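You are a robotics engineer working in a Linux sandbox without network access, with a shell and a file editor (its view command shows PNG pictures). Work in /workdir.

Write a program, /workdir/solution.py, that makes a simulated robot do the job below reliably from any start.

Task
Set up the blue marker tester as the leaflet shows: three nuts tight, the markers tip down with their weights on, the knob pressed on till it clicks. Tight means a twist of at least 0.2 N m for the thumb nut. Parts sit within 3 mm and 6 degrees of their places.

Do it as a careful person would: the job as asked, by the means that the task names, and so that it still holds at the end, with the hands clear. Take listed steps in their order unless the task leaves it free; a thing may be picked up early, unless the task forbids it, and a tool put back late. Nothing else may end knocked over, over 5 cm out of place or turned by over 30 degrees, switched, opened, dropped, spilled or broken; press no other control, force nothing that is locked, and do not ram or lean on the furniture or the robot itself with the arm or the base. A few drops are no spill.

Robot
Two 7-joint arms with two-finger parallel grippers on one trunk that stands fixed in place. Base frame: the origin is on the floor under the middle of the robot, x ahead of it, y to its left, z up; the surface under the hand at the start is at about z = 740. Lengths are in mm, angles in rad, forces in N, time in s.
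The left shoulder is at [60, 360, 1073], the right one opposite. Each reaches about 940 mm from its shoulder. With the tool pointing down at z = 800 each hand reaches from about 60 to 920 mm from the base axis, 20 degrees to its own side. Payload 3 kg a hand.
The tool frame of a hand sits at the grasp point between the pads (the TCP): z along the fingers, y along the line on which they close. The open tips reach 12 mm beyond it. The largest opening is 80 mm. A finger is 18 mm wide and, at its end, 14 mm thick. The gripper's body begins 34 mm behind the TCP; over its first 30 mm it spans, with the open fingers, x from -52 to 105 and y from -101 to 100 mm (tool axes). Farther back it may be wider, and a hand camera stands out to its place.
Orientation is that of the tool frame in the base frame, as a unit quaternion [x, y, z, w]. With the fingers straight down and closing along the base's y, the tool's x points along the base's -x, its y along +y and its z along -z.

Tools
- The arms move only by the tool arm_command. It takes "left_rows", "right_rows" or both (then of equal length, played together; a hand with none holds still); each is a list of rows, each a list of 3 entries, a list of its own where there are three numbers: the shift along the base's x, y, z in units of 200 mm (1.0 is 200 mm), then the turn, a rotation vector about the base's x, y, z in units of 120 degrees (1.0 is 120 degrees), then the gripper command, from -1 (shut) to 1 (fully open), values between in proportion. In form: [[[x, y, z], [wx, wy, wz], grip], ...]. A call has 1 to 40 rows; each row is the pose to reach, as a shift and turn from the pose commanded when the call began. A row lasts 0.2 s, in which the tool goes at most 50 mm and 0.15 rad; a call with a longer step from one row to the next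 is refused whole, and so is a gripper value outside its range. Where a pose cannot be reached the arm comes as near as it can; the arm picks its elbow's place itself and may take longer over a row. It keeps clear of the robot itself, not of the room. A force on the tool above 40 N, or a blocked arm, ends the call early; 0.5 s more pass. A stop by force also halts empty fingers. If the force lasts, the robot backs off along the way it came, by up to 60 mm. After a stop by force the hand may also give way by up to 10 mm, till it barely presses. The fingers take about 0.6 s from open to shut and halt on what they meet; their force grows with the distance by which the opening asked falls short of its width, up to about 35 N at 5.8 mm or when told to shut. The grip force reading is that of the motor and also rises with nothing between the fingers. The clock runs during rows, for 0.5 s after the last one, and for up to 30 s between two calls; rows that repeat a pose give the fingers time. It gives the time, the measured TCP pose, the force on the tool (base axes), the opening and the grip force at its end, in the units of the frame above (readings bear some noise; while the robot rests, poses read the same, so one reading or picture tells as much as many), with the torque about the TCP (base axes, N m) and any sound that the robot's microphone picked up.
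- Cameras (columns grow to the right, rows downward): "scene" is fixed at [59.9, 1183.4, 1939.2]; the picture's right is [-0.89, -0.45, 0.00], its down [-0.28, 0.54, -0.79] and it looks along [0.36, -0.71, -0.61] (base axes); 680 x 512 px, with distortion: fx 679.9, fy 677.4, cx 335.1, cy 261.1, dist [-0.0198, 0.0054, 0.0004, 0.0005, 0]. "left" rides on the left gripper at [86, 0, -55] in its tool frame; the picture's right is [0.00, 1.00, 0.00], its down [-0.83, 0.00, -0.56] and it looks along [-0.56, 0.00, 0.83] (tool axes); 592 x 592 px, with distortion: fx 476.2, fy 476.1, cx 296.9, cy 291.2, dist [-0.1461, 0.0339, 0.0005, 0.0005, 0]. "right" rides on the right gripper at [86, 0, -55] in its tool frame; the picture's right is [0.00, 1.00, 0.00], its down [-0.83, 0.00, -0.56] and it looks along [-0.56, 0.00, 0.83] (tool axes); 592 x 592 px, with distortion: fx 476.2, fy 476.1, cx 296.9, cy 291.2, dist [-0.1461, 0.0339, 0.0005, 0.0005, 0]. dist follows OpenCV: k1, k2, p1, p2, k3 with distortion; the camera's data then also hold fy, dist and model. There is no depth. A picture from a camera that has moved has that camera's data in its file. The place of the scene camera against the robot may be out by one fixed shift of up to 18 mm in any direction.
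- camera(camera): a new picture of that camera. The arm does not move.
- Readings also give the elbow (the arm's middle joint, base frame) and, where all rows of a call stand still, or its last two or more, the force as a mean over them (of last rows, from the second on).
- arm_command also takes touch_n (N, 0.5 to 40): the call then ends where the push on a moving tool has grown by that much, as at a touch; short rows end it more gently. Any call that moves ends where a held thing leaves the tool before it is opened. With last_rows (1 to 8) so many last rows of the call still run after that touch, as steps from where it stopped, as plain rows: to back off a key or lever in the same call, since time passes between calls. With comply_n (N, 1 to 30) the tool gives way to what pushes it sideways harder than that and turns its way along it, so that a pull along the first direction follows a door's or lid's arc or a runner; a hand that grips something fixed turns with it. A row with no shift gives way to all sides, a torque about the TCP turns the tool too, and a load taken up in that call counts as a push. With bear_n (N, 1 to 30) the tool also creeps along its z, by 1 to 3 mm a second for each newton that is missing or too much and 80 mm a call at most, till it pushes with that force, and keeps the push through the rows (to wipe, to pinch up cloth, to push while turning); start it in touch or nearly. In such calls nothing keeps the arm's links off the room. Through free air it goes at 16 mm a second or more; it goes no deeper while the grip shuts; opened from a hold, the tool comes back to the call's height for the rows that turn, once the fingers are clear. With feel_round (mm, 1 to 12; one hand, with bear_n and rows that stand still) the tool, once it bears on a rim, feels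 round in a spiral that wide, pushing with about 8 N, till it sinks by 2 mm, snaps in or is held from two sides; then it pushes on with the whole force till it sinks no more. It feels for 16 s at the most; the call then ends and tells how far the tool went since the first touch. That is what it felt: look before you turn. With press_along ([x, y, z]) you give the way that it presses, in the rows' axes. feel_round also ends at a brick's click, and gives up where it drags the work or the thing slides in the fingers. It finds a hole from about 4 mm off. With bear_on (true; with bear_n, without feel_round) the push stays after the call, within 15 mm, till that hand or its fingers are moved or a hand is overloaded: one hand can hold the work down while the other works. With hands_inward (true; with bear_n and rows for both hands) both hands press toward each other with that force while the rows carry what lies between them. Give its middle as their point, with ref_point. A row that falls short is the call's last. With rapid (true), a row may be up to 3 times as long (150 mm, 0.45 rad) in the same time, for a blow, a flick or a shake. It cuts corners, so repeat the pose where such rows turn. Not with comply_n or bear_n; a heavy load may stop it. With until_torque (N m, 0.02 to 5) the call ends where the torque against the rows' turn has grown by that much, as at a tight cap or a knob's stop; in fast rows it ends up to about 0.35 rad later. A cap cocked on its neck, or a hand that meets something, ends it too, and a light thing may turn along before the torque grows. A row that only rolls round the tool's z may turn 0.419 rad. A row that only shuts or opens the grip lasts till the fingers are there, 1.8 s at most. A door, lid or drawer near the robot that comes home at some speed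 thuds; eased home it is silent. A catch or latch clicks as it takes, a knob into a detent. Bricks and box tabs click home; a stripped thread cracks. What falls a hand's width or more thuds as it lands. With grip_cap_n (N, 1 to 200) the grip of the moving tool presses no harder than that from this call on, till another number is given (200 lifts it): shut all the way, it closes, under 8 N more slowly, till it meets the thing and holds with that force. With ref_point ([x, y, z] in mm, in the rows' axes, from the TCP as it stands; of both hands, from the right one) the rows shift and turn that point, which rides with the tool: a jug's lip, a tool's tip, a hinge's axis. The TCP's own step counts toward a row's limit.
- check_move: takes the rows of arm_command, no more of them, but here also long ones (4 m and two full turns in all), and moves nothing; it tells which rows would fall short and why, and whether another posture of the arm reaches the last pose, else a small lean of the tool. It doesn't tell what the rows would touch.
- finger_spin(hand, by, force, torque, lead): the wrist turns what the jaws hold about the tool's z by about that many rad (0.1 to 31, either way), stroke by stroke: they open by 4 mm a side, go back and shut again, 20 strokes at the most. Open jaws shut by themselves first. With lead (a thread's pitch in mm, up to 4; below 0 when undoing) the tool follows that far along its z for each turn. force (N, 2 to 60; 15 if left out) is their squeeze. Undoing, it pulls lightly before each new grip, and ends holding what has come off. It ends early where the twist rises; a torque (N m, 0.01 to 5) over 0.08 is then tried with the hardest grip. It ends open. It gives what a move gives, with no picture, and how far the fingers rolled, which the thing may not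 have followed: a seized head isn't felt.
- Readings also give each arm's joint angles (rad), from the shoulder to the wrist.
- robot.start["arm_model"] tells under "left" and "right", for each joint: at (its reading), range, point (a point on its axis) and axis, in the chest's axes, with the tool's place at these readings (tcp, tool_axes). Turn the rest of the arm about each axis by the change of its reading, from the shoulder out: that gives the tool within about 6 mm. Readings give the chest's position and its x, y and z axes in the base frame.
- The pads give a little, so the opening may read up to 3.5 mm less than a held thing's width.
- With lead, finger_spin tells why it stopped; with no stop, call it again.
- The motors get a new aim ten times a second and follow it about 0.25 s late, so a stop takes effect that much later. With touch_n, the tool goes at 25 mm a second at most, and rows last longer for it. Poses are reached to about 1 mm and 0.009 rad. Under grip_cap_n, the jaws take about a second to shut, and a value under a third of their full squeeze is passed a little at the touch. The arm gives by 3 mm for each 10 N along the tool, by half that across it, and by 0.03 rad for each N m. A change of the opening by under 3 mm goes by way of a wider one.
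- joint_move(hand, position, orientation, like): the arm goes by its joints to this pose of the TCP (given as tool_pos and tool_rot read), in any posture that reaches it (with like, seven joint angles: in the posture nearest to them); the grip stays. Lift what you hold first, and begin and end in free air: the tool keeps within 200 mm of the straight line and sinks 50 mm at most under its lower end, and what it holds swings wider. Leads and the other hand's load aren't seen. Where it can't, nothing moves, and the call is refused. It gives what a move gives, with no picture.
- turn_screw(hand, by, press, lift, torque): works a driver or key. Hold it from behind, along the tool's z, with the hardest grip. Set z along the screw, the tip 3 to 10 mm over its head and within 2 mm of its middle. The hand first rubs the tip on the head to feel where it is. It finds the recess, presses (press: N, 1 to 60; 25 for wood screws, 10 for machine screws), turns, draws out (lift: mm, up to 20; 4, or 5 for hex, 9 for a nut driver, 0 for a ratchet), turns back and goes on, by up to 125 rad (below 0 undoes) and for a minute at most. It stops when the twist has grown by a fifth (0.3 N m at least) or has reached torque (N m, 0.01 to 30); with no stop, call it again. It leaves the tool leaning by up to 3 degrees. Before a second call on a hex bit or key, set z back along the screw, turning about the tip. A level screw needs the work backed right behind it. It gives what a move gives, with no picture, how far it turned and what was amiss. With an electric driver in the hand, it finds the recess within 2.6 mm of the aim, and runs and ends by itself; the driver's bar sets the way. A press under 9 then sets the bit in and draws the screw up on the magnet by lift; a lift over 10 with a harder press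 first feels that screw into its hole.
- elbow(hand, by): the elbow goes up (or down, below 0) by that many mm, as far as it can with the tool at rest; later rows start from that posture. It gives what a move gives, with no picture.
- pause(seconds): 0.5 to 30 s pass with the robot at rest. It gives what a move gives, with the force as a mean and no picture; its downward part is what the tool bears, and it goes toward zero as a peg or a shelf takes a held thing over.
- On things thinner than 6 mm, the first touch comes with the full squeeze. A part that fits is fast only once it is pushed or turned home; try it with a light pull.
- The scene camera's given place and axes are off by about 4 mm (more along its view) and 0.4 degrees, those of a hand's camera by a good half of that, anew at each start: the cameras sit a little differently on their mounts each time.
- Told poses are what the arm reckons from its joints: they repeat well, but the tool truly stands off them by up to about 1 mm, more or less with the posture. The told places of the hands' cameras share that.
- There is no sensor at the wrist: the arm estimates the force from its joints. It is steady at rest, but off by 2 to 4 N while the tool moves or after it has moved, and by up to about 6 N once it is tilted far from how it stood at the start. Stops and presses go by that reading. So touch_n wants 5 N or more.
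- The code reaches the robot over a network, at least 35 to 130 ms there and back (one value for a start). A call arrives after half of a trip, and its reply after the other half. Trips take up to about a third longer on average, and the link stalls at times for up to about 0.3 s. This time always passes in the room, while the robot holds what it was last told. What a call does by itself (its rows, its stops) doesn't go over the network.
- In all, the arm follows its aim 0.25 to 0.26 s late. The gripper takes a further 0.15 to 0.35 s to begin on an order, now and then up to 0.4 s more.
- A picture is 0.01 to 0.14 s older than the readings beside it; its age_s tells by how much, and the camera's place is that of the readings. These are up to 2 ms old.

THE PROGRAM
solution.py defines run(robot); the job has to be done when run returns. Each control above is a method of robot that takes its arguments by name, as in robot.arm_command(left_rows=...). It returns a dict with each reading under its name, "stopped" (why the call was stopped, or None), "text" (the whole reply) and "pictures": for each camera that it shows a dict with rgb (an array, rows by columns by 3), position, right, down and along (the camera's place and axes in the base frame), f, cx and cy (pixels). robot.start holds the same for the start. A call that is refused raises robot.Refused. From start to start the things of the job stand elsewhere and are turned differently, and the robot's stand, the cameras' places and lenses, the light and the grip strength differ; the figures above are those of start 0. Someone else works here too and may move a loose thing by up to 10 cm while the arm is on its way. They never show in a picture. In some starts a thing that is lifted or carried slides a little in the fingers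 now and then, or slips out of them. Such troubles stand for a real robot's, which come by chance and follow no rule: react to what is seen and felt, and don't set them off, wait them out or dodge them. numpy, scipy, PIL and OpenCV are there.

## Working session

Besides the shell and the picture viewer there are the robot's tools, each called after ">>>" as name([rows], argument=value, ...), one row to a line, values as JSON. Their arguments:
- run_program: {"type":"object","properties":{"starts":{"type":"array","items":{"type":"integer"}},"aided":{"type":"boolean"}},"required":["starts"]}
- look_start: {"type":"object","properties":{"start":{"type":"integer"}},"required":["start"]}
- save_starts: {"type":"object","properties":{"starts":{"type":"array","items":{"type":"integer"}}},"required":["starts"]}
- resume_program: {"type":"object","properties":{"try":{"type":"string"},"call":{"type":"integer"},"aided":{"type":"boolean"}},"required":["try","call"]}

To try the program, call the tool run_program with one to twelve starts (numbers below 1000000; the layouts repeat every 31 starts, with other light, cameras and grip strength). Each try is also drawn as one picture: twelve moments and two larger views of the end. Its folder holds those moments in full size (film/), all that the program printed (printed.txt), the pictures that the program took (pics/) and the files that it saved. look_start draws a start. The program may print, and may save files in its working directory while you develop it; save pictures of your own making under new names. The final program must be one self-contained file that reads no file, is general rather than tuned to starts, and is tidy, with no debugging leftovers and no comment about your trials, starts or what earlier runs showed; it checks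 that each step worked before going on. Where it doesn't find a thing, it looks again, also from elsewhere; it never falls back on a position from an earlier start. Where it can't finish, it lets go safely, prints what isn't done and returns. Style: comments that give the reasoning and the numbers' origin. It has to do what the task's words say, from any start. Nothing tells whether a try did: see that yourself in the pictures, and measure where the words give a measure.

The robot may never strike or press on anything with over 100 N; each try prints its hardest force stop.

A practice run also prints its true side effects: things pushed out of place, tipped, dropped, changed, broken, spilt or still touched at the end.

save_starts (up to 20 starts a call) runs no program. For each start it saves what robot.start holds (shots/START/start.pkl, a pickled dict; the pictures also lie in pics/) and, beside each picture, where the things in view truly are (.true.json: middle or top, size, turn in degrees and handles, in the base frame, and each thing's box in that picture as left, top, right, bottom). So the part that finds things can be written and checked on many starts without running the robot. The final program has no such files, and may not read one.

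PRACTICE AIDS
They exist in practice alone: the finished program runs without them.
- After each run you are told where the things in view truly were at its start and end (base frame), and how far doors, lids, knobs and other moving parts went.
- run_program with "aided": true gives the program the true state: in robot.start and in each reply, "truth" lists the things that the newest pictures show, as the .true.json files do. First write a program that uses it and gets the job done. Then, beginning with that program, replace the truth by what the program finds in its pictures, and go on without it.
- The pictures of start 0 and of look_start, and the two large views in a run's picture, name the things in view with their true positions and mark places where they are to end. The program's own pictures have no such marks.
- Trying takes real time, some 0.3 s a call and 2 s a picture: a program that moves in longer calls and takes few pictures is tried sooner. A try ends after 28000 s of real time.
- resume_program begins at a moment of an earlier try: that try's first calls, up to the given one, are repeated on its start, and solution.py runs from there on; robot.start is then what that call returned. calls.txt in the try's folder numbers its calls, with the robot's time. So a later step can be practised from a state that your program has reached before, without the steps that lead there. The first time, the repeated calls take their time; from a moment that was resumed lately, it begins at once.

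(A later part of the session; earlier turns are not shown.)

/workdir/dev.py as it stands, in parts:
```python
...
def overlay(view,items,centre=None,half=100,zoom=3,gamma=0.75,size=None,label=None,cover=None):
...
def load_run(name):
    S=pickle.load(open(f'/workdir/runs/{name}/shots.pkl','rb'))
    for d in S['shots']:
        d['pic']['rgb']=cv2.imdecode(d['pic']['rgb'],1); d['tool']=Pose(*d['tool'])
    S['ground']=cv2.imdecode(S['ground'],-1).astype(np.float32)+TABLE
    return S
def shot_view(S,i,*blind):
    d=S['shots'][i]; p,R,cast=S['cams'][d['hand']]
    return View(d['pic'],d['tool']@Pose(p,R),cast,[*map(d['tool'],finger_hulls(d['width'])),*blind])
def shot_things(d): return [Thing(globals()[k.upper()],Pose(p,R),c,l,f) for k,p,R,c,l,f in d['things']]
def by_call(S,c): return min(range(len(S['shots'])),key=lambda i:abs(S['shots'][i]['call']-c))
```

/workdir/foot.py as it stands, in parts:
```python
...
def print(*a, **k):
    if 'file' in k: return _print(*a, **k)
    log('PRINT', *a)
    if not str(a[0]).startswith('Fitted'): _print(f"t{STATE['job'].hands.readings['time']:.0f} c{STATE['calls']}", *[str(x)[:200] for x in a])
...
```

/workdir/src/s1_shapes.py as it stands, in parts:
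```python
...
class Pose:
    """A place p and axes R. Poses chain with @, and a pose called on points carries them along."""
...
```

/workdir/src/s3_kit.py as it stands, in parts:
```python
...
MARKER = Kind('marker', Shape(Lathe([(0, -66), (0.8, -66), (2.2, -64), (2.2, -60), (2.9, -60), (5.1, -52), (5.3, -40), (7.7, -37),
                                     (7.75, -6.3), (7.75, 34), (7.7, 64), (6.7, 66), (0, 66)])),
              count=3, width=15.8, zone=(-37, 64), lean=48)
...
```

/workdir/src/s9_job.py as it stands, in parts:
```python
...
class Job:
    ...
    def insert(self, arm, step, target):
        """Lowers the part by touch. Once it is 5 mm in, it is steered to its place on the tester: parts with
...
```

```bash
cd /workdir && cat dev.py; grep -n "marker" runs/038_start22/log.txt | sed -n 1,60p | cut -c1-230
```

```text
import glob,pickle,time,sys
from dv import *
for _f in sorted(glob.glob('/workdir/src/s*.py')): exec(compile(open(_f).read(),_f,'exec'))
np.set_printoptions(precision=2,suppress=True,linewidth=200)
def told(p): 
    U,_,V=np.linalg.svd(np.array([p['right'],p['down'],p['along']]).T); return Pose(p['position'],U@V)
def toolpose(d): return Pose(d['state'][d['hand']+'_tool_pos'],Rot.from_quat(d['state'][d['hand']+'_tool_rot']).as_matrix())
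def overlay(view,items,centre=None,half=100,zoom=3,gamma=0.75,size=None,label=None,cover=None):
    im=view.rgb
    if centre is None: c=np.array([296,296]); half=296
    else: c=np.clip(view.project(centre),-200,800).round().astype(int)
    if size: zoom=size/(2*half)
    M=np.array([[zoom,0,(half-c[0]+.5)*zoom-.5],[0,zoom,(half-c[1]+.5)*zoom-.5]],float); n=int(round(2*half*zoom))
    o=cv2.warpAffine(im,M,(n,n),flags=cv2.INTER_CUBIC); o=(255*(o/max(np.percentile(o,99.5),60)).clip(0,1)**gamma).astype(np.uint8).copy()
    for k,(shape,pose) in enumerate(items):
        _,uv,_=view.outline(shape,pose,cover)
        for q in uv@M[:,:2].T+M[:,2]: cv2.circle(o,(int(q[0]*16),int(q[1]*16)),14,[(255,0,255),(255,255,0),(0,255,255)][k%3],-1,cv2.LINE_AA,4)
    if label: cv2.putText(o,label,(3,14),0,0.45,(255,255,255))
    return o
def tpose(t):
    return Pose(t['centre'],about_z(t['yaw']))
MOUNTS={k:Pose(*v) for k,v in pickle.load(open('/workdir/mounts0.pkl','rb')).items()}
def views_of(n,D,mounts=None):
    casts={h:colour_cast([d['pic'] for d in D[:12] if d['hand']==h]) for h in ('left','right') if any(d['hand']==h for d in D[:12])}
    out=[]
    for d in D:
        tool=toolpose(d); h=d['hand']
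        out.append(View(d['pic'],tool@(mounts[h] if mounts else MOUNTS[n,h]),casts[h],[tool(p) for p in finger_hulls(d['state'][h+'_grip_width'])]))
    return out
def load_run(name):
    S=pickle.load(open(f'/workdir/runs/{name}/shots.pkl','rb'))
    for d in S['shots']:
        d['pic']['rgb']=cv2.imdecode(d['pic']['rgb'],1); d['tool']=Pose(*d['tool'])
    S['ground']=cv2.imdecode(S['ground'],-1).astype(np.float32)+TABLE
    return S
def shot_view(S,i,*blind):
    d=S['shots'][i]; p,R,cast=S['cams'][d['hand']]
    return View(d['pic'],d['tool']@Pose(p,R),cast,[*map(d['tool'],finger_hulls(d['width'])),*blind])
def shot_things(d): return [Thing(globals()[k.upper()],Pose(p,R),c,l,f) for k,p,R,c,l,f in d['things']]
def by_call(S,c): return min(range(len(S['shots'])),key=lambda i:abs(S['shots'][i]['call']-c))
26:[  24.3 c20] refit: marker [819.7  73.1 820. ] T1.3 score 0.58 (0.1s)
27:[  24.3 c20] refit: marker [819.8 119.  820. ] T1.5 score 0.57 (0.1s)
28:[  24.3 c20] refit: marker [818.3 166.4 820. ] T1.3 score 0.59 (0.1s)
36:    redmarker [818.3 166.4 820. ] T1.3
37:    bluemarker [819.7  73.1 820. ] T1.3
38:    blackmarker [819.8 119.  820. ] T1.5
111:[ 134.4 c63] TAKE bluemarker [819.7  73.1 820. ] T1.3 left price 7.9 pitch 37 at [ 0.  0. 59.] open 30 pick [819.8  71.8 879. ] lean 38 yaw 232 place [819.8  71.8 879. ] lean 38 yaw 232
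115:[ 147.2 c66] refit: marker [820.3  73.2 820. ] T1.7 score 0.69 (0.0s)
116:[ 147.2 c66] examine: marker was [819.7  73.1 820. ] T1.3 seen [820.3  73.2 820. ] T1.7 err [0.3 0.2 0. ] trueT1 (0.1s)
162:[ 206.8 c92] TAKE redmarker [818.3 166.4 820. ] T1.3 left price 7.7 pitch 37 at [ 0.  0. 59.] open 30 pick [816.9 166.3 879. ] lean 38 yaw 248 place [816.9 166.3 879. ] lean 38 yaw 248
165:[ 212.1 c94] refit: marker [818.9 167.9 820. ] T1.3 score 0.72 (0.0s)
166:[ 212.1 c94] examine: marker was [818.3 166.4 820. ] T1.3 seen [818.9 167.9 820. ] T1.3 err [-0.1  0.9 -0. ] trueT1 (0.1s)
589:[ 930.3 c375] refit: marker [818.3 166.7 820. ] T1.2 score 0.59 (0.1s)
590:[ 930.3 c375] refit: marker [820.2  72.9 820. ] T1.7 score 0.61 (0.1s)
591:[ 930.3 c375] refit: marker [820.  122.7 820. ] T4.2 score 0.27 (0.1s)
598:    redmarker [818.9 167.9 820. ] T1.3
599:    bluemarker [820.3  73.2 820. ] T1.7
600:    blackmarker [820.  122.7 820. ] T4.2
787:[1221.9 c491] STEP the black marker
788:[1221.9 c491] TAKE blackmarker [820.  122.7 820. ] T4.2 left price 1.3 pitch -15 at [ 0.   0.  37.7] open 30 pick [820.7 120.  857.6] lean 11 yaw 285 place [791.6 -49.3 899.7] lean 15 yaw 330
792:[1229.1 c494] refit: marker [820.4 123.  820. ] T5.4 score 0.40 (0.0s)
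795:[1230.4 c496] refit: marker [820.3 122.9 820. ] T6.0 score 0.30 (0.0s)
796:[1230.4 c496] examine: marker was [820.  122.7 820. ] T4.2 seen [820.3 122.9 820. ] T6.0 err [ 0.3 -0.1  0. ] trueT5 (0.2s)
828:[1271.0 c515] refit: marker [791.9 -49.2 864.5] T2.2 score 0.12 (0.0s)
831:[1272.8 c517] refit: marker [791.5 -49.5 865.6] T2.3 score 0.09 (0.0s)
832:[1272.8 c517] examine: marker was [791.6 -49.3 862. ] T0.0 seen None (0.2s)
833:[1272.8 c517] PRINT Looking again: the marker is not where it was.
854:[1296.4 c536] refit: marker [818.4 166.7 820. ] T1.0 score 0.61 (0.1s)
855:[1296.4 c536] refit: marker [820.3  72.9 820. ] T1.8 score 0.62 (0.1s)
859:[1296.4 c536] refit: marker [819.8 120.6 820. ] T2.6 score 0.09 (0.1s)
863:    redmarker [818.9 167.9 820. ] T1.3
864:    bluemarker [820.3  73.2 820. ] T1.7
868:    blackmarker [862.2 -24.7 747.7] T90.0
870:[1296.4 c536] urgent: ['marker [862.2 -24.7 747.7] T90.0'] (6.5s)
871:[1296.4 c536] PRINT Looking again: no way to get at the marker.
893:[1356.8 c556] refit: marker [818.4 166.6 820. ] T1.3 score 0.65 (0.1s)
894:[1356.8 c556] refit: marker [820.2  72.9 820. ] T1.7 score 0.66 (0.1s)
895:[1356.8 c556] refit: marker [862.3 -24.4 747.7] T90.0 score 0.49 (0.1s)
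899:[1356.8 c556] refit: marker [819.4 119.5 820. ] T1.7 score 0.21 (0.1s)
903:    redmarker [818.9 167.9 820. ] T1.3
904:    bluemarker [820.3  73.2 820. ] T1.7
908:    blackmarker [862.2 -24.7 747.7] T90.0
910:[1356.8 c556] urgent: ['marker [862.2 -24.7 747.7] T90.0'] (7.0s)
911:[1356.8 c556] PRINT Looking again: no way to get at the marker.
933:[1400.2 c576] refit: marker [818.3 166.7 820. ] T1.2 score 0.64 (0.1s)
934:[1400.2 c576] refit: marker [820.2  73.  820. ] T1.9 score 0.62 (0.1s)
935:[1400.2 c576] refit: marker [862.4 -24.6 747.7] T90.0 score 0.50 (0.1s)
939:[1400.2 c576] refit: marker [819.3 118.8 820. ] T0.4 score 0.07 (0.1s)
943:    redmarker [818.9 167.9 820. ] T1.3
944:    bluemarker [820.3  73.2 820. ] T1.7
948:    blackmarker [862.2 -24.7 747.7] T90.0
950:[1400.2 c576] urgent: ['marker [862.2 -24.7 747.7] T90.0'] (6.7s)
951:[1400.2 c576] PRINT Looking again: no way to get at the marker.
973:[1443.5 c596] refit: marker [818.2 166.9 820. ] T1.1 score 0.58 (0.1s)
974:[1443.5 c596] refit: marker [820.1  73.1 820. ] T1.9 score 0.64 (0.1s)
975:[1443.5 c596] refit: marker [862.3 -24.5 747.7] T90.0 score 0.44 (0.1s)
979:[1443.5 c596] refit: marker [820.5 119.5 820. ] T0.6 score 0.11 (0.1s)
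983:    redmarker [818.9 167.9 820. ] T1.3
984:    bluemarker [820.3  73.2 820. ] T1.7
988:    blackmarker [862.2 -24.7 747.7] T90.0
```

```bash
cd /workdir && cat src/s2_vision.py
```

```text
# ---------------------------------------------------------------- pictures

FAINT = 0.028  # a step of this share of the brightness per pixel counts as half an edge
GRAINY = 2.5   # as does one of this many times the picture's median slope, which is its grain
WAYS = 8       # edge directions that are told apart

# Colours are read as log(red / green), log(blue / green), which shade leaves alone. The mat, the
# commonest colour in view, serves as grey card against each camera's cast: it lies this far from grey.
MAT_CHROMA = np.array([-0.17, -0.08])
# Hue (degrees), its tolerance and the least saturation, in that same plane.
TONES = {'yellow': (-80, 15, 0.3), 'brown': (-48, 17, 0.3), 'red': (0, 28, 0.35), 'blue': (118, 35, 0.18)}


def disc_kernel(radius):
    y, x = np.ogrid[-int(radius):int(radius) + 1, -int(radius):int(radius) + 1]
    return (np.hypot(x, y) <= radius).astype(np.uint8)


def grown(image, radius):
    return cv2.dilate(image.astype(np.uint8) if image.dtype == bool else image, disc_kernel(radius)).astype(image.dtype)


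def chroma_of(rgb):
    logs = np.log(cv2.GaussianBlur(rgb.astype(np.float32), (0, 0), 1.2) + 3)
    return logs[..., [0, 2]] - logs[..., [1]]


def colour_cast(pictures):
    """What grey looks like to a camera, from the commonest greenish colour in its pictures."""
    chroma = np.concatenate([chroma_of(picture['rgb'])[::4, ::4].reshape(-1, 2) for picture in pictures])
    counts, reds, blues = np.histogram2d(*chroma.T, bins=50, range=[(-0.55, -0.05), (-0.35, 0.15)])
    row, col = np.unravel_index(np.argmax(cv2.GaussianBlur(counts, (0, 0), 1.5)), counts.shape)
    return np.array([reds[row], blues[col]]) + 0.005 - MAT_CHROMA


def way_index(normals):
    return np.round(np.arctan2(normals[..., 1], normals[..., 0]) * WAYS / np.pi).astype(int) % WAYS


class View:
    """A picture with its camera (x right, y down, z along the view). blind: groups of points whose
    hulls block the view, as the fingers do."""

    def __init__(self, picture, camera, cast=(0, 0), blind=()):
        self.camera, self.cast = camera, np.float32(cast)
        self.focal = np.array([picture['f'], picture.get('fy', picture['f'])])
        self.middle = np.array([picture['cx'], picture['cy']])
        self.lens = np.array(picture.get('dist', np.zeros(5)), float)
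        self.rgb = cv2.GaussianBlur(picture['rgb'].astype(np.float32), (0, 0), 0.7)
        self.grain = np.median(np.linalg.norm(self.rgb[::3, 2:] - self.rgb[::3, :-2], axis=2)) / 2
        self.usable = np.zeros(self.rgb.shape[:2], bool)
        self.usable[4:-4, 4:-4] = True
        for points in blind:
            self.usable &= ~grown(self.hull(points), 3)

    @property
    def eye(self):
        return self.camera.p

    def closer(self, centre, reach, density=1.4):
        """The part within reach mm of a point, as a view of its own with that many pixels to the mm."""
        zoom = density * np.linalg.norm(centre - self.eye) / self.focal[0]
        half = int(reach * density)
        corner = np.c_[zoom * np.eye(2), half - zoom * self.project(centre)]
        part = View.__new__(View)
        part.camera, part.cast, part.lens = self.camera, self.cast, self.lens
        part.grain = self.grain * min(zoom, 1 / zoom)
        part.focal, part.middle = self.focal * zoom, corner @ np.r_[self.middle, 1]
        smooth = cv2.GaussianBlur(self.rgb, (0, 0), 0.7 * np.sqrt(max(zoom ** -2 - 1, 0.01)))
        part.rgb = cv2.warpAffine(smooth, corner, (2 * half, 2 * half), borderMode=cv2.BORDER_REPLICATE)
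        part.usable = cv2.warpAffine(self.usable.astype(np.uint8), corner, (2 * half, 2 * half)) > 0
        part.usable[[0, -1]] = part.usable[:, [0, -1]] = False
        return part

    def project(self, points):
        q = (np.asarray(points, float) - self.eye) @ self.camera.R
        xy = np.clip(q[..., :2] / np.maximum(q[..., 2:], 1.0), -1.5, 1.5)
        x, y = xy[..., 0], xy[..., 1]
        k1, k2, p1, p2, k3 = self.lens
        r2 = x * x + y * y
        radial = 1 + r2 * (k1 + r2 * (k2 + r2 * k3))
        return np.stack([x * radial + 2 * p1 * x * y + p2 * (r2 + 2 * x * x),
                         y * radial + 2 * p2 * x * y + p1 * (r2 + 2 * y * y)], -1) * self.focal + self.middle

    def pixel(self, image, uv):
        """The image's values at the nearest pixels; the border stands for all that lies outside."""
        col = np.clip(uv[..., 0] + 0.5, 0, image.shape[1] - 1).astype(int)
        row = np.clip(uv[..., 1] + 0.5, 0, image.shape[0] - 1).astype(int)
        return image[row, col]

    def shows(self, points):
        return self.pixel(self.usable, self.project(points))

    def hull(self, points):
        mask = np.zeros(self.usable.shape, np.uint8)
        return cv2.fillConvexPoly(mask, cv2.convexHull(self.project(points).round().astype(np.int32)), 1) > 0

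    def normals(self, points, ways, uv):
        return unit(self.project(points + 0.1 * ways) - uv)[..., ::-1] * [1, -1]

    def outline(self, shape, pose, cover=None):
        """The shape's edge points that this picture can show, their pixels, and the normals there."""
        points, ways = shape.edges(pose, self.eye)
        uv = self.project(points)
        shown = self.pixel(self.usable, uv)
        if cover is not None:
            shown &= ~cover.hides(points, self.eye)
        return points[shown], uv[shown], self.normals(points, ways, uv)[shown]

    def chroma(self):
        return chroma_of(self.rgb) - self.cast

    def tone(self, name):
        """Which pixels have this colour."""
        if name == 'mat':
            return np.linalg.norm(self.chroma - MAT_CHROMA, axis=2) < 0.07
        saturation = np.linalg.norm(self.chroma, axis=2)
        if name == 'grey':
            return (saturation < 0.2) & ~self.tone('mat')
        hue, tolerance, least = TONES[name]
        hues = np.degrees(np.arctan2(self.chroma[..., 1], self.chroma[..., 0]))
        return (np.abs(hues - hue) < tolerance) & (saturation > least)

    def sharpness(self, slope, level):
        return slope ** 2 / (slope ** 2 + (FAINT * (level + 15)) ** 2 + (GRAINY * self.grain) ** 2)

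    def crests(self):
        """Per pixel, how clear an edge runs through it, and the angle of its normal."""
        level = cv2.blur(self.rgb.mean(2), (9, 9))
        gx, gy = (cv2.Sobel(self.rgb, cv2.CV_32F, *order) / 8 for order in ((1, 0), (0, 1)))
        xx, xy, yy = (gx * gx).sum(2), (gx * gy).sum(2), (gy * gy).sum(2)
        slope, angle = np.sqrt(np.hypot(xx - yy, 2 * xy)), 0.5 * np.arctan2(2 * xy, xx - yy)
        rows, cols = np.indices(slope.shape, np.float32)
        beside = [cv2.remap(slope, cols + k * np.cos(angle), rows + k * np.sin(angle), cv2.INTER_LINEAR) for k in (-1, 1)]
        return self.sharpness(slope, level) * (slope >= np.maximum(*beside)), angle

    def nearest_edges(self, uv, normals, reach):
        """How far along each normal the best edge lies (pixels), and how clear it is (0 to 1)."""
        offsets = np.arange(-np.ceil(reach) - 1.5, np.ceil(reach) + 1.6, 0.5)
        at = (uv[:, None] + normals[:, None] * offsets[:, None]).astype(np.float32)
        along = (normals[:, None, ::-1] * [1, -1]).astype(np.float32)
        strips = [cv2.remap(self.rgb, at + k * along, None, cv2.INTER_LINEAR) for k in (-1, 0, 1)]
        profile = sum(strips) / 3
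        level = profile.mean((1, 2))[:, None]
        slope = np.linalg.norm(profile[:, 2:] - profile[:, :-2], axis=2)
        crosswise = np.linalg.norm(strips[2] - strips[0], axis=2)[:, 2:-2] / 2
        before, peak, after = slope[:, :-2], slope[:, 1:-1], slope[:, 2:]
        place = offsets[2:-2] + 0.25 * (after - before) / np.maximum(2 * peak - before - after, 1e-6)
        clear = self.sharpness(np.maximum(peak - 1.5 * crosswise, 0), level) * ((peak >= before) & (peak > after))
        best = np.argmax(clear * (peak / (level + 15) + 0.3) * np.exp(-(offsets[2:-2] / reach) ** 2), axis=1)
        rows = np.arange(len(uv))
        return np.clip(place[rows, best], -reach - 1, reach + 1), clear[rows, best]


def motion(view, points, uv, normals, centre):
    """How far the points' pixels move along their normals for small shifts of, and turns about, the centre."""
    shift = np.stack([((view.project(points + 0.01 * e) - uv) * normals).sum(1) * 100 for e in np.eye(3)], 1)
    return np.c_[shift, np.cross(points - centre, shift)]


def fit(shape, pose, views, doubt, reaches=(4, 3, 2, 1.5, 1.5), cover=None, axes=np.eye(3)):
    """Moves the shape till its edges lie on those of the pictures. doubt: how far the shifts along the axes
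    (mm) and the turns about them (degrees) may be off at the outset. Gives the pose and the share of the edges found."""
    frame = np.kron(np.eye(2), axes)
    weight = frame / (np.r_[doubt[:3], np.radians(doubt[3:])] + 1e-5) ** 2 @ frame.T
    moved, score = np.zeros(6), 0.0
    for reach in reaches:
        rows = []
        for view in views:
            points, uv, normals = view.outline(shape, pose, cover)
            if len(points) >= 8:
                # Neighbouring points share their errors, so a view weighs as 30 points at the most.
                rows.append(np.c_[motion(view, points, uv, normals, pose.p), *view.nearest_edges(uv, normals, reach),
                                  np.full(len(points), min(1, 30 / len(points)))])
        if not rows:
            return pose, 0.0
        rows = np.concatenate(rows)
        slope, (gap, clear, share) = rows[:, :6], rows[:, 6:].T
        step = np.zeros(6)
        for _ in range(4):
            agree = share * clear / (1 + ((gap - slope @ step) / (0.5 * reach)) ** 2) ** 2
            step = np.linalg.solve(slope.T @ (slope * agree[:, None]) + weight, slope.T @ (gap * agree) - weight @ moved)
        moved += step
        pose = Pose(pose.p + step[:3], turn(step[3:]) @ pose.R)
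        score = np.mean(clear * np.exp(-(gap - slope @ step) ** 2))
    return pose, score


def borne_out(shape, pose, view):
    """For each patch of 4 pixels that the shape's edges cross, how well the picture shows an edge there.
    Unlike a fit's score, this doesn't count it many times if several rims fall on one line."""
    _, uv, normals = view.outline(shape, pose)
    if len(uv) < 8:
        return np.zeros(1)
    gap, clear = view.nearest_edges(uv, normals, 1.5)
    patches = np.unique(uv // 4, axis=0, return_inverse=True)[1].ravel()
    best = np.zeros(patches.max() + 1)
    np.maximum.at(best, patches, clear * np.exp(-gap ** 2))
    return best
```

```bash
cd /workdir && export OMP_NUM_THREADS=1 && cat > /tmp/a1.py <<'E'
import sys; sys.path.insert(0,'/workdir')
from dev import *
S=load_run('038_start22')
ims=[]
for c in (494,496,503,507):
    i=by_call(S,c); d=S['shots'][i]; v=shot_view(S,i)
    th=shot_things(d)
    ms=[t for t in d['truth'] if 'marker' in t['name']]
    print(c,[(t['name'],t['centre'],t['tilt'], t.get('yaw')) for t in ms])
    m=[t for t in th if t.kind is MARKER and t.colour=='black'][0]
    pose=m.pose if not d['held'] else d['tool']@Pose(*d['held'][1:])
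    ims.append(overlay(v,[(MARKER.shape,pose)],size=592,label=str(c)))
print(d['truth'][0])
cv2.imwrite('/tmp/o.png',np.vstack([np.hstack(ims[:2]),np.hstack(ims[2:])])[...,::-1])
E
python /tmp/a1.py
```

```text
494 [('test marker', [820.0, 123.0, 820.0], 5, -89.0), ('test marker', [821.0, 73.0, 820.0], 2, -90.0), ('test marker', [819.0, 167.0, 820.0], 1, -89.0)]
496 [('test marker', [820.0, 123.0, 820.0], 5, -89.0), ('test marker', [821.0, 73.0, 820.0], 2, -90.0), ('test marker', [819.0, 167.0, 820.0], 1, -89.0)]
503 [('test marker', [791.0, -49.0, 957.0], 10, -43.0), ('test marker', [821.0, 73.0, 820.0], 2, -90.0), ('test marker', [819.0, 167.0, 820.0], 1, -89.0)]
507 [('test marker', [792.0, -51.0, 957.0], 10, -43.0), ('test marker', [821.0, 73.0, 820.0], 2, -90.0), ('test marker', [819.0, 167.0, 820.0], 1, -89.0)]
{'name': 'thrust ring', 'centre': [750.0, -89.0, 785.0], 'size': [28.0, 27.0, 10.0], 'yaw': -162.0, 'tilt': 0, 'foot_top_z': [780.0, 790.0]}
```

View /tmp/o.png

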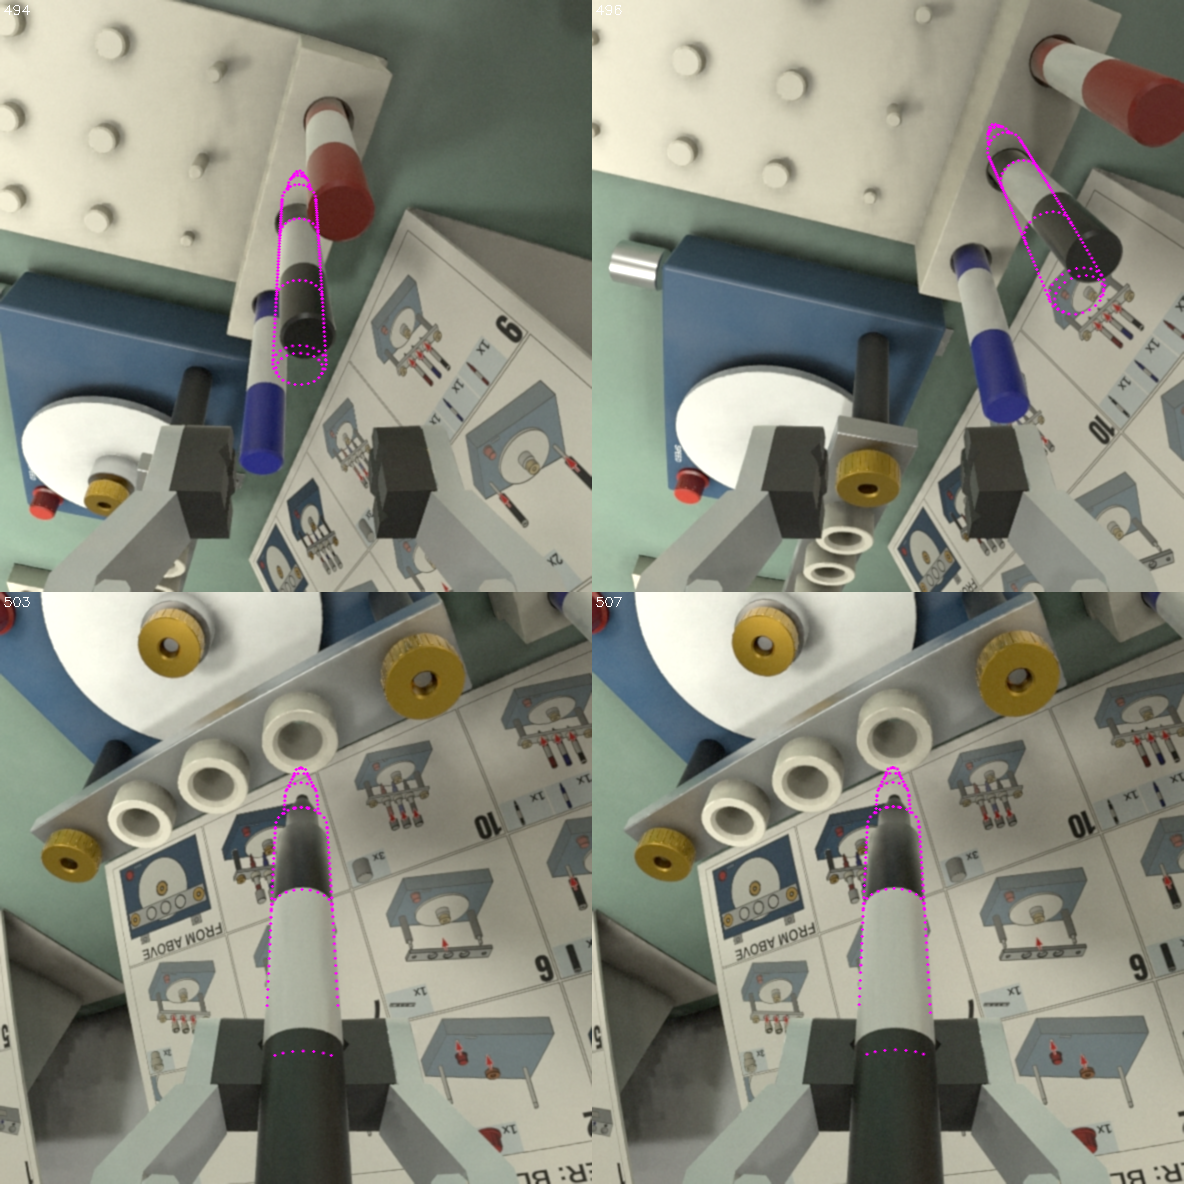

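```bash
cd /workdir && for d in runs/038_start*; do [ -d $d ] && { echo $d; grep " G c" $d/printed.txt | cut -d' ' -f3- ; }; done; grep -h "slipped" runs/03[1-8]_start*/printed.txt | sed 's/.*again: //' | cut -d' ' -f2 | sort | uniq -c
```

```text
runs/038_start22
runs/038_start37
G c +0.2 +0.3 | t -1.0 +0.1 | t +0.2 +0.3 | t +0.4 -0.4
G c +0.3 +0.4 | t -0.3 -0.7 w -0.5 +3.3 =3.4 | t +0.0 -0.3 w -1.9 -1.0 =2.1 | t -0.5 +1.1 w +0.9 -2.3 =2.5
G c +0.3 +0.4 | t -0.3 -0.4 w -1.5 -0.3 =1.5 | t +0.1 -0.3 w -2.0 -1.0 =2.2 | t -0.5 +1.1 w +0.8 -2.3 =2.5
runs/038_start39
G c +0.2 +0.0 | t -1.4 +0.0 | t +0.0 -0.1 | t +0.1 +1.0
G c +0.2 +0.1 | t -1.3 -0.1 w +3.7 +0.9 =3.8 | t +0.7 +0.3 w -2.7 -1.2 =2.9 | t +0.1 -1.0 w -1.2 +2.4 =2.7
G c +0.2 +0.1 | t -1.0 -0.4 w +0.7 +2.9 =3.0 | t +0.1 -2.5 w +2.3 +3.9 =4.6 | t +0.2 -1.0 w -1.8 +2.4 =3.0
G c +0.2 +0.1 | t -0.8 -0.8 w +2.3 +2.9 =3.7 | t -0.1 -1.7 w +2.4 +2.9 =3.7 | t +0.1 -1.3 w -3.3 +1.4 =3.6
G c +0.2 +0.1 | t -0.6 -0.4 w -1.9 +0.2 =1.9 | t -0.3 -1.2 w +1.7 -0.5 =1.8 | t +0.5 -1.1 w -3.2 +1.0 =3.3
G c +0.1 +0.1 | t -0.7 -0.4 w -1.8 +0.2 =1.9 | t -0.2 -1.1 w +1.8 -0.5 =1.9 | t +0.1 -0.9 w +2.2 -0.3 =2.2
runs/038_start41
G c +0.1 -0.4 | t -1.0 +0.6 | t -0.6 -0.2 | t -0.8 +0.3
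G c +0.2 -0.5 | t +0.2 -0.4 w -1.5 +1.5 =2.1 | t +0.2 -0.3 w -2.1 +1.3 =2.5 | t -0.7 +0.3 w -1.9 +0.7 =2.0
runs/038_start42
G c +0.2 -0.1 | t -0.3 +0.0 | t -1.0 +0.2 | t +0.3 -1.1
G c +0.2 -0.1 | t -0.2 +0.0 | t -1.0 +0.2 | t +0.3 -1.1
G c +0.2 -0.1 | t -0.6 +0.2 w -2.2 +0.6 =2.3 | t -0.2 +0.2 w -2.1 +1.5 =2.5 | t -0.3 -0.3 w +1.6 -2.5 =3.0
G c +0.2 -0.1 | t -0.5 +0.2 w -2.0 +0.5 =2.1 | t -0.3 +0.2 w -2.0 +1.5 =2.5 | t +2.1 -0.8 w -3.8 +0.3 =3.9
G c +0.3 -0.1 | t -0.5 +0.2 w -2.3 +0.5 =2.4 | t -0.2 +0.2 w -2.2 +1.5 =2.6 | t +0.3 -0.6 w +1.9 -0.2 =1.9
runs/038_start48
G c -0.2 +0.2 | t -1.4 -0.6 | t -0.3 +0.1 | t -0.1 -0.9
G c -0.2 +0.3 | t +0.9 -0.8 w -3.0 -0.9 =3.1 | t -0.2 -0.1 w -0.2 -2.4 =2.4 | t -0.4 -0.5 w +0.9 -2.3 =2.5
G c -0.2 +0.3 | t -0.8 -0.2 w +0.4 -1.5 =1.5 | t -0.0 +0.1 w -0.1 -2.4 =2.4 | t -0.4 -0.5 w +0.9 -2.3 =2.5
runs/038_start51
G c +0.0 -0.3 | t -0.9 +0.3 | t -0.1 +0.5 | t +0.1 +0.8
G c +0.0 -0.3 | t -1.0 +0.2 | t -0.1 +0.5 | t -0.1 +0.7
G c -0.0 -0.4 | t -1.1 +0.3 | t -0.2 +0.4 | t -0.1 +0.8
G c +0.0 -0.4 | t +0.9 -2.0 w -2.0 +1.8 =2.7 | t +0.3 -0.4 w -0.3 +2.5 =2.5 | t -0.1 -2.7 w +0.0 +3.0 =3.0
G c +0.0 -0.3 | t +0.9 -2.0 w -2.1 +1.9 =2.9 | t +0.3 -0.5 w -0.4 +2.6 =2.7 | t -0.1 -2.1 w +1.8 +1.5 =2.4
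G c +0.0 -0.4 | t +0.7 -1.0 w -0.1 -2.7 =2.7 | t +0.3 -0.5 w -0.5 +2.6 =2.6 | t -0.1 -2.1 w +1.8 +1.4 =2.3
runs/038_start57
G c -0.3 -0.2 | t +0.7 +0.5 | t -0.2 +0.8 | t -0.3 +1.0
G c -0.4 -0.3 | t -1.2 -1.5 w +1.6 +2.1 =2.6 | t -1.3 -1.9 w +0.9 +3.1 =3.2 | t -0.5 -0.5 w -0.0 +2.1 =2.1
G c -0.4 -0.3 | t -1.3 -1.5 w +1.6 +2.2 =2.7 | t -1.3 -2.1 w +1.1 +2.6 =2.9 | t -0.6 -0.6 w -0.1 +2.1 =2.1
G c -0.5 -0.3 | t -1.4 -1.3 w +2.1 -0.0 =2.1 | t -1.6 -1.7 w +2.6 +2.3 =3.5 | t -0.5 -0.6 w +0.0 +2.2 =2.2
G c -0.5 -0.3 | t -1.3 -1.3 w +2.1 -0.0 =2.1 | t -2.0 -1.9 w +2.2 +1.9 =2.9 | t -0.6 -0.7 w -0.2 +2.3 =2.3
G c -0.5 -0.3 | t -1.3 -1.2 w +2.3 +0.1 =2.3 | t -1.7 -0.5 w -0.5 -3.0 =3.0 | t -0.5 -0.6 w -0.1 +2.3 =2.3
G c -0.5 -0.3 | t -1.4 -1.2 w +2.4 -0.0 =2.4 | t -1.0 -1.8 w -1.1 +2.8 =3.0 | t -0.5 -0.7 w -0.2 +2.4 =2.4
G c -0.5 -0.3 | t -1.4 -1.2 w +2.5 +0.0 =2.6 | t +0.1 -1.4 w -3.2 +0.3 =3.2 | t -0.5 -0.7 w +0.0 +2.4 =2.4
runs/038_start58
G c +0.1 -0.1 | t -0.5 +0.8 | t -0.3 -1.1 | t -1.1 +1.3
G c +0.2 -0.1 | t -0.4 -0.4 w +1.0 +2.3 =2.5 | t -1.0 +0.8 w +0.3 -2.9 =2.9 | t +0.4 -0.7 w -1.6 +2.2 =2.7
G c +0.1 -0.1 | t -0.4 -0.4 w +1.0 +2.3 =2.5 | t +1.3 -2.4 w -3.1 +4.3 =5.3 | t +0.6 -0.7 w -1.5 +2.5 =2.9
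G c +0.2 -0.1 | t -0.2 -0.4 w +1.3 +2.5 =2.8 | t +0.2 -0.7 w +1.4 -1.9 =2.4 | t +0.1 -0.9 w +2.1 +0.4 =2.1
G c +0.1 -0.1 | t -0.9 +0.1 w +0.1 -3.0 =3.0 | t -0.0 -0.7 w +1.2 -2.1 =2.4 | t +0.0 -0.9 w +2.1 +0.4 =2.1
G c +0.2 -0.0 | t +1.0 -0.9 w -2.3 +0.7 =2.4 | t +0.1 -0.7 w +1.1 -1.9 =2.2 | t +0.0 -0.9 w +2.0 +0.6 =2.1
runs/038_start59
G c +0.2 +0.4 | t -0.6 -0.1 | t -0.5 -0.3 | t -0.0 +1.2
G c +0.2 +0.4 | t -0.6 -0.1 | t +0.1 +0.5 | t -0.0 -0.1
G c +0.2 +0.5 | t +3.8 +3.2 w -6.5 -4.6 =8.0 | t -0.1 -0.2 w -1.5 -1.3 =2.0 | t -0.2 +0.0 w -1.2 -2.0 =2.3
G c +0.2 +0.5 | t -0.3 -0.0 w +2.0 +2.6 =3.3 | t -0.4 -0.2 w -2.7 +1.5 =3.0 | t -0.2 +0.2 w -1.0 -2.0 =2.3
G c +0.2 +0.5 | t -0.3 -0.7 w -1.9 +0.0 =1.9 | t +0.4 -0.1 w -3.0 +1.1 =3.2 | t -0.1 +0.1 w -1.0 -2.0 =2.3
G c +0.2 +0.4 | t -0.3 -0.7 w -2.1 -0.0 =2.1 | t -0.1 -0.2 w -0.2 -1.8 =1.8 | t -0.2 +0.1 w -1.0 -2.1 =2.4
runs/038_start9
G c +0.1 -0.1 | t -0.4 -0.7 | t -0.4 -0.9 | t -0.8 -0.8
G c +0.1 -0.0 | t -0.1 -0.3 w -2.5 -1.4 =2.9 | t -0.2 +1.3 w -1.1 -3.4 =3.6 | t +0.5 +2.2 w -3.5 -5.0 =6.1
runs/038_start95
G c -0.2 -0.1 | t -1.0 +0.2 | t -0.9 +0.1 | t -0.3 -1.0
G c -0.2 -0.2 | t +0.1 -0.0 w -3.6 +0.5 =3.6 | t -0.7 +0.6 w -3.0 -0.8 =3.2 | t -0.6 -0.9 w +0.2 -2.9 =2.9
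G c -0.2 -0.2 | t -0.5 -0.0 w +0.9 +1.7 =1.9 | t -0.9 -0.1 w -0.1 +1.5 =1.5 | t -0.5 -1.1 w -1.6 -2.6 =3.0
G c -0.3 -0.2 | t -0.3 -0.1 w +0.8 +1.8 =2.0 | t -0.7 -0.1 w -0.6 +1.7 =1.8 | t -0.3 -0.9 w -0.5 -3.0 =3.1
G c -0.2 -0.2 | t -0.5 -0.1 w +0.9 +1.8 =2.0 | t -0.9 -0.2 w -0.5 +1.7 =1.8 | t +0.1 -0.8 w +1.3 -2.0 =2.4
      1 bush
      1 disc
      1 knob
      1 nut
      1 pillar
      8 weight
```

```bash
cd /workdir && cat src/s4_world.py | sed -n 1,148p
```

```text
# ---------------------------------------------------------------- the map

# The table is mapped in cells of 2 mm, as far as the arms reach.
CELL, CORNER = 2.0, np.array([200.0, -800.0])
CELLS = np.stack(np.meshgrid(np.arange(CORNER[0], 1200, CELL), np.arange(CORNER[1], 800, CELL), indexing='ij'), -1)


def cell_of(points):
    at = (np.asarray(points)[..., :2] - CORNER) / CELL + 0.5
    return (np.clip(at[..., 0], 0, CELLS.shape[0] - 1).astype(int),
            np.clip(at[..., 1], 0, CELLS.shape[1] - 1).astype(int))


def raised(xy, z):
    return np.concatenate([xy, np.broadcast_to(z, xy.shape[:-1])[..., None]], -1)


@dataclass(eq=False)
class Thing:
    kind: Kind
    pose: Pose
    colour: str = ''
    lodged: bool = False  # on or in another part, not on the table
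    fitted: bool = False  # at its place for good
    moves: int = 0        # how often it was set down elsewhere
    barred: tuple = ()    # grasps that failed on it

    def skin(self, step=1.5):
        return self.pose(self.kind.shape.skin(step))


class Relief:
    """The height of whatever stands on each cell."""
    SIGHT = np.r_[5:60:4, 60:260:8]

    def __init__(self, ground, things=()):
        self.heights = ground.copy()
        for thing in things:
            points = thing.skin()
            np.maximum.at(self.heights, cell_of(points), points[:, 2].astype(np.float32))

    def at(self, points):
        return self.heights[cell_of(points)]

    def clearance(self, z):
        """Per cell, the mm to the nearest thing that reaches above this height."""
        return cv2.distanceTransform((self.heights < z).astype(np.uint8), cv2.DIST_L2, 5) * CELL

    def hides(self, points, eye):
        rays = points[..., None, :] + unit(eye - points)[..., None, :] * self.SIGHT[:, None]
        return np.any(self.at(rays) > rays[..., 2] + 4, axis=-1)


BARE_TABLE = np.full(CELLS.shape[:2], TABLE, np.float32)


def tone_map(views, tone, z):
    """Per cell: how many views show the point at height z, and in how many it has the tone."""
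    seen, toned = np.zeros((2,) + BARE_TABLE.shape, np.float32)
    for view in views:
        uv = view.project(raised(CELLS, z))
        shown = view.pixel(view.usable, uv)
        seen += shown
        toned += shown & view.pixel(view.tone(tone), uv)
    return seen, toned


def footprint_matches(kind, inside, outside, yaws, lying=False, count=6):
    """The places and yaws at which the kind's footprint covers most of inside and its fringe most of outside."""
    reach = int(kind.size / CELL) + 8
    found = []
    for yaw in yaws:
        R = about_z(yaw) @ turn([0, np.pi / 2 * lying, 0])
        corners = (kind.shape.skin(4) @ R.T)[:, 1::-1] / CELL + reach
        body = cv2.fillConvexPoly(np.zeros((2 * reach + 1,) * 2, np.float32),
                                  cv2.convexHull(corners.round().astype(np.int32)), 1)
        fringe = grown(body, 5) - body
        match = cv2.filter2D(inside, -1, body / body.sum()) + cv2.filter2D(outside, -1, fringe / fringe.sum())
        best = np.unravel_index(np.argmax(match), match.shape)
        found.append((match[best], Pose([*CELLS[best], 0], R)))
    return [pose for _, pose in sorted(found, key=lambda entry: -entry[0])[:count]]


FLAT = [4, 4, 0, 0, 0, 3]    # doubts of a thing that lies flat at a known height
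WIDE = 8, 6, 4, 3, 2, 1.5    # reaches, in pixels, of a fit from a rough place
SEEN = 0.21                  # the score from which a thing counts as seen: chance gives up to 0.17


def find_flat(kind, views, inside, outside, yaws, cover=None):
    """The best fit of a large thing that stands flat on the table, and its score."""
    rough = footprint_matches(kind, inside, outside, yaws)
    return max((fit(kind.shape, pose.at_height(TABLE - kind.bottom), views, FLAT, WIDE, cover) for pose in rough),
               key=lambda found: found[1])


class Group:
    """Several things that are fitted as one, round the point centre."""

    def __init__(self, things, centre=np.zeros(3)):
        self.members = [(thing.kind.shape, thing.pose.shifted(-centre)) for thing in things]

    def edges(self, pose, eye):
        return map(np.concatenate, zip(*(shape.edges(pose @ place, eye) for shape, place in self.members)))

    def hides(self, points, eye):
        """Slower than a relief, but it leaves the view free under an overhang."""
        rays = points[:, None] + unit(eye - points)[:, None] * np.arange(1, 150, 2.5)[:, None]
        return np.any([shape.holds(place.inverse()(rays)).any(1) for shape, place in self.members], axis=0)


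def steady(views, things, cover):
    """Cameras point about 0.2 degrees off, which is 1.5 mm from the height of a survey. Each view is
    turned till the known things lie right in it, so that the views agree about the small parts."""
    for view in views:
        off = fit(Group(things, view.eye), Pose(view.eye), [view], [0.4, 0.4, 0.4, 0.2, 0.2, 0.2], (4, 3, 2, 1.5), cover)[0]
        view.camera = Pose(view.eye) @ off.inverse() @ view.camera


def blue_maps(views):
    seen, blue = tone_map(views, 'blue', TABLE - TESTER.bottom)
    share = blue / np.maximum(seen, 1)
    return share, 1 - share


def mat_maps(views):
    """The cells that are covered by something, and those where some view shows the bare mat."""
    seen, mat = tone_map(views, 'mat', TABLE + 8)
    bare = (mat > 0.2 * seen) & (mat > 0)
    return ((seen > 0) & ~bare).astype(np.float32), bare.astype(np.float32)


def foreign_ground(covered, bare, known, tester):
    """Heights of all that isn't part of the job: large patches that hide the mat, and what wasn't seen."""
    on_mat = cv2.fillConvexPoly(np.zeros(bare.shape, np.uint8), cv2.convexHull(cv2.findNonZero(
        cv2.morphologyEx(bare.astype(np.uint8), cv2.MORPH_OPEN, disc_kernel(12)))), 1) > 0
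    other = cv2.medianBlur((bare == 0).astype(np.uint8), 9).astype(bool) & ~grown(known.heights > TABLE, 2)
    # Parts are under 45 mm across, so a patch that holds a circle of 56 mm is something else.
    cores = cv2.erode(other.astype(np.uint8), disc_kernel(14))
    other = grown(cv2.morphologyEx(cores, cv2.MORPH_CLOSE, disc_kernel(20)), 15) > 0
    # Behind the tester stand leaflets, 270 mm high, which lean back by 26 degrees: they rise by
    # 2 mm for each mm from their front edge. The other kit's pens are 160 mm high.
    behind = other & (CELLS[..., 0] > tester.p[0] + 115)
    slope = np.minimum(np.cumsum(behind, axis=0) * CELL * 2.05 + 8, 270)
    tall = np.where(behind, slope, 160)
    beside = ~on_mat & (CELLS[..., 0] < tester.p[0] + 115) & (covered > 0) | (CELLS[..., 0] < 400)
    return (TABLE + np.where(other, np.where(beside, 40, tall), 0)).astype(np.float32)
```

```bash
cd /workdir && for d in runs/03[5-8]_start*; do [ -d $d ] && grep -B3 "slipped" $d/log.txt | cut -c1-200 | grep -v "^--" | sed "s|^|$(basename $d) |" ; done | grep -v "short:\|drift" | cut -c1-215 | head -70
```

```text
037_start19       . 1160.1 c517 r n1  p[552.1, 192.2, 759.2] F[0.3, -1.0, 1.0] T[0.06, 0.08, -0.01] w25.2 g33 e1161  
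037_start19       . 1161.6 c518 r n4  p[552.6, 192.2, 776.8] F[0.3, -0.7, -0.5] T[0.11, 0.07, -0.02] w25.2 g33 e1172  
037_start19       . 1163.9 c519 r n20  p[659.9, 23.9, 892.0] F[1.1, -1.9, 1.0] T[0.15, 0.11, 0.13] w0.0 g23 e1257 stopped in row 9 (right hand): the held thing left the tool; the commanded pose is now the measure
037_start19 [1163.9 c519] PRINT Looking again: the weight slipped out of the right hand.
037_start19       . 1246.0 c560 r n1  p[552.2, 192.7, 758.6] F[0.9, -1.2, 0.3] T[0.09, 0.07, 0.04] w25.2 g33 e1145  
037_start19       . 1247.3 c561 r n4  p[552.0, 192.3, 777.3] F[0.8, -1.3, -0.6] T[0.1, 0.13, -0.08] w25.2 g33 e1157  
037_start19       . 1249.7 c562 r n20  p[668.7, 9.6, 901.7] F[2.2, -2.9, 2.0] T[0.26, 0.16, -0.03] w0.0 g24 e1246 stopped in row 10 (right hand): the held thing left the tool; the commanded pose is now the measur
037_start19 [1249.7 c562] PRINT Looking again: the weight slipped out of the right hand.
038_start22       . 901.9 c352 r n1  p[537.0, 200.2, 756.9] F[1.5, -0.1, 0.5] T[0.03, 0.12, 0.13] w25.8 g28 e1149  
038_start22       . 903.3 c353 r n4  p[536.3, 200.0, 774.3] F[0.7, -1.4, -2.4] T[0.04, 0.0, 0.07] w25.8 g28 e1160  
038_start22       . 905.2 c354 r n17  p[614.1, 86.3, 830.1] F[1.4, -1.2, 1.3] T[0.09, 0.14, 0.08] w0.0 g20 e1216 stopped in row 7 (right hand): the held thing left the tool; the commanded pose is now the measured
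038_start22 [ 905.2 c354] PRINT Looking again: the nut slipped out of the right hand.
038_start42       . 909.1 c407 r n1  p[602.7, -154.5, 758.2] F[1.6, 1.6, 1.3] T[-0.21, 0.25, 0.04] w25.6 g27 e1276  
038_start42       . 910.4 c408 r n4  p[602.5, -154.8, 776.0] F[2.3, 0.6, -1.7] T[-0.22, 0.33, -0.01] w25.6 g27 e1287  
038_start42       . 913.4 c409 r n17  p[733.3, -150.5, 994.4] F[1.4, 1.2, 0.9] T[-0.21, 0.2, -0.12] w0.0 g21 e1294 stopped in row 12 (right hand): the held thing left the tool; the commanded pose is now the measu
038_start42 [ 913.4 c409] PRINT Looking again: the weight slipped out of the right hand.
038_start42       . 1087.6 c498 r n1  p[488.0, -126.7, 758.4] F[0.3, 0.2, 4.0] T[-0.07, 0.03, 0.11] w25.3 g27 e1268  
038_start42       . 1089.0 c499 r n4  p[488.5, -126.6, 776.2] F[0.0, 0.2, -0.3] T[-0.05, 0.09, -0.07] w25.3 g27 e1278  
038_start42       . 1091.2 c500 r n18  p[578.2, -164.4, 897.7] F[0.4, 2.1, 0.3] T[-0.43, 0.23, -0.04] w0.0 g20 e1312 stopped in row 9 (right hand): the held thing left the tool; the commanded pose is now the meas
038_start42 [1091.2 c500] PRINT Looking again: the weight slipped out of the right hand.
038_start51       . 823.0 c347 l n1  p[768.0, 246.8, 763.4] F[0.0, 0.2, 1.3] T[0.06, -0.22, 0.14] w27.6 g34 e1191  
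038_start51       . 824.5 c348 l n4  p[768.5, 246.6, 781.0] F[0.5, 0.4, -0.8] T[-0.04, -0.21, 0.02] w27.6 g35 e1201  
038_start51       . 828.6 c349 l n31  p[645.3, 214.8, 882.4] F[-1.1, 0.2, 1.4] T[0.14, -0.05, 0.05] w0.0 g27 e1326 stopped in row 18 (left hand): the held thing left the tool; the commanded pose is now the measur
038_start51 [ 828.6 c349] PRINT Looking again: the bush slipped out of the left hand.
038_start51       . 1115.6 c493 r n1  p[535.7, -15.8, 767.0] F[2.1, -1.5, 1.8] T[0.15, 0.33, -0.03] w25.1 g34 e1185  
038_start51       . 1117.0 c494 r n4  p[535.8, -16.6, 784.7] F[1.8, -0.9, 0.4] T[0.14, 0.32, -0.02] w25.1 g34 e1196  
038_start51       . 1118.9 c495 r n15  p[636.4, -50.4, 875.0] F[1.4, -2.6, -0.4] T[0.24, 0.28, 0.03] w0.0 g27 e1208 stopped in row 7 (right hand): the held thing left the tool; the commanded pose is now the measu
038_start51 [1118.9 c495] PRINT Looking again: the weight slipped out of the right hand.
038_start51       . 1292.9 c578 r n1  p[508.1, 108.9, 758.3] F[-0.1, -1.2, 3.3] T[0.05, 0.06, 0.02] w25.5 g34 e1161  
038_start51       . 1294.3 c579 r n4  p[508.3, 108.6, 776.3] F[0.1, -1.4, 0.0] T[0.16, 0.08, -0.06] w25.5 g33 e1171  
038_start51       . 1296.8 c580 r n18  p[682.6, -45.0, 919.5] F[1.2, -2.5, 1.2] T[0.22, 0.2, 0.0] w0.0 g26 e1216 stopped in row 10 (right hand): the held thing left the tool; the commanded pose is now the measure
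038_start51 [1296.8 c580] PRINT Looking again: the weight slipped out of the right hand.
038_start59       . 421.6 c182 r n1  p[719.7, 166.6, 814.9] F[-0.7, -1.1, -1.1] T[0.53, -0.34, 0.05] w17.1 g44 e1088  
038_start59       . 423.1 c183 r n4  p[719.6, 167.4, 832.5] F[0.6, -2.1, -0.3] T[0.54, -0.17, 0.26] w17.1 g44 e1099  
038_start59       . 427.0 c184 r n27  p[734.0, -56.3, 968.0] F[0.3, -1.4, -1.7] T[0.26, -0.14, 0.27] w0.0 g34 e1252 stopped in row 17 (right hand): the held thing left the tool; the commanded pose is now the meas
038_start59 [ 427.0 c184] PRINT Looking again: the pillar slipped out of the right hand.
038_start59       . 1097.8 c475 r n1  p[576.8, -61.9, 759.6] F[-1.2, -2.0, -1.1] T[0.38, -0.21, 0.04] w25.5 g44 e1110  
038_start59       . 1099.2 c476 r n4  p[577.0, -62.4, 777.3] F[-1.1, -1.3, -1.9] T[0.4, -0.22, 0.07] w25.5 g44 e1116  
038_start59       . 1101.2 c477 r n17  p[608.4, -60.8, 869.2] F[1.2, -2.3, -1.4] T[0.49, 0.04, 0.11] w0.0 g34 e1155 stopped in row 7 (right hand): the held thing left the tool; the commanded pose is now the measu
038_start59 [1101.2 c477] PRINT Looking again: the weight slipped out of the right hand.
038_start59       . 1493.5 c618 r n1  p[549.0, -106.2, 756.7] F[-1.1, -0.5, -1.6] T[0.26, -0.14, 0.06] w25.2 g44 e1105  
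038_start59       . 1494.9 c619 r n4  p[549.3, -106.1, 774.9] F[-1.4, -0.3, -3.3] T[0.22, -0.12, 0.1] w25.2 g44 e1115  
038_start59       . 1498.5 c620 r n16  p[490.4, -100.4, 785.1] F[0.4, 0.7, -2.0] T[-0.05, 0.06, -0.03] w0.0 g35 e1120 stopped in row 15 (right hand): the held thing left the tool; the commanded pose is now the me
038_start59 [1498.5 c620] PRINT Looking again: the weight slipped out of the right hand.
038_start9       . 187.4 c92 r n1  p[724.3, -335.2, 761.2] F[0.4, -0.7, 1.3] T[-0.22, 0.12, -0.19] w30.2 g42 e1213  
038_start9       . 188.8 c93 r n4  p[724.4, -336.2, 778.6] F[-0.2, -0.3, -2.3] T[-0.03, -0.04, 0.05] w30.2 g42 e1223  
038_start9       . 190.9 c94 r n21  p[724.7, -335.3, 889.2] F[0.7, -1.2, -0.4] T[-0.12, 0.14, -0.06] w0.0 g30 e1276 stopped in row 8 (right hand): the held thing left the tool; the commanded pose is now the meas
038_start9 [ 190.9 c94] PRINT Looking again: the disc slipped out of the right hand.
038_start95       . 200.8 c101 r n8 {'touch_n': 8} p[465.8, -253.1, 754.2] F[-0.9, -0.3, 2.3] T[0.04, 0.06, -0.13] w36.5 g0 e1328  
038_start95       . 202.0 c102 r n1  p[465.8, -253.2, 754.2] F[-0.9, -0.1, 2.4] T[0.02, 0.09, -0.13] w22.1 g40 e1328  
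038_start95       . 203.4 c103 r n4  p[465.3, -252.9, 771.7] F[0.5, -0.7, 0.0] T[0.04, 0.25, -0.08] w0.0 g26 e1339  
038_start95 [ 203.4 c103] PRINT Looking again: the knob slipped out of the right hand.
```

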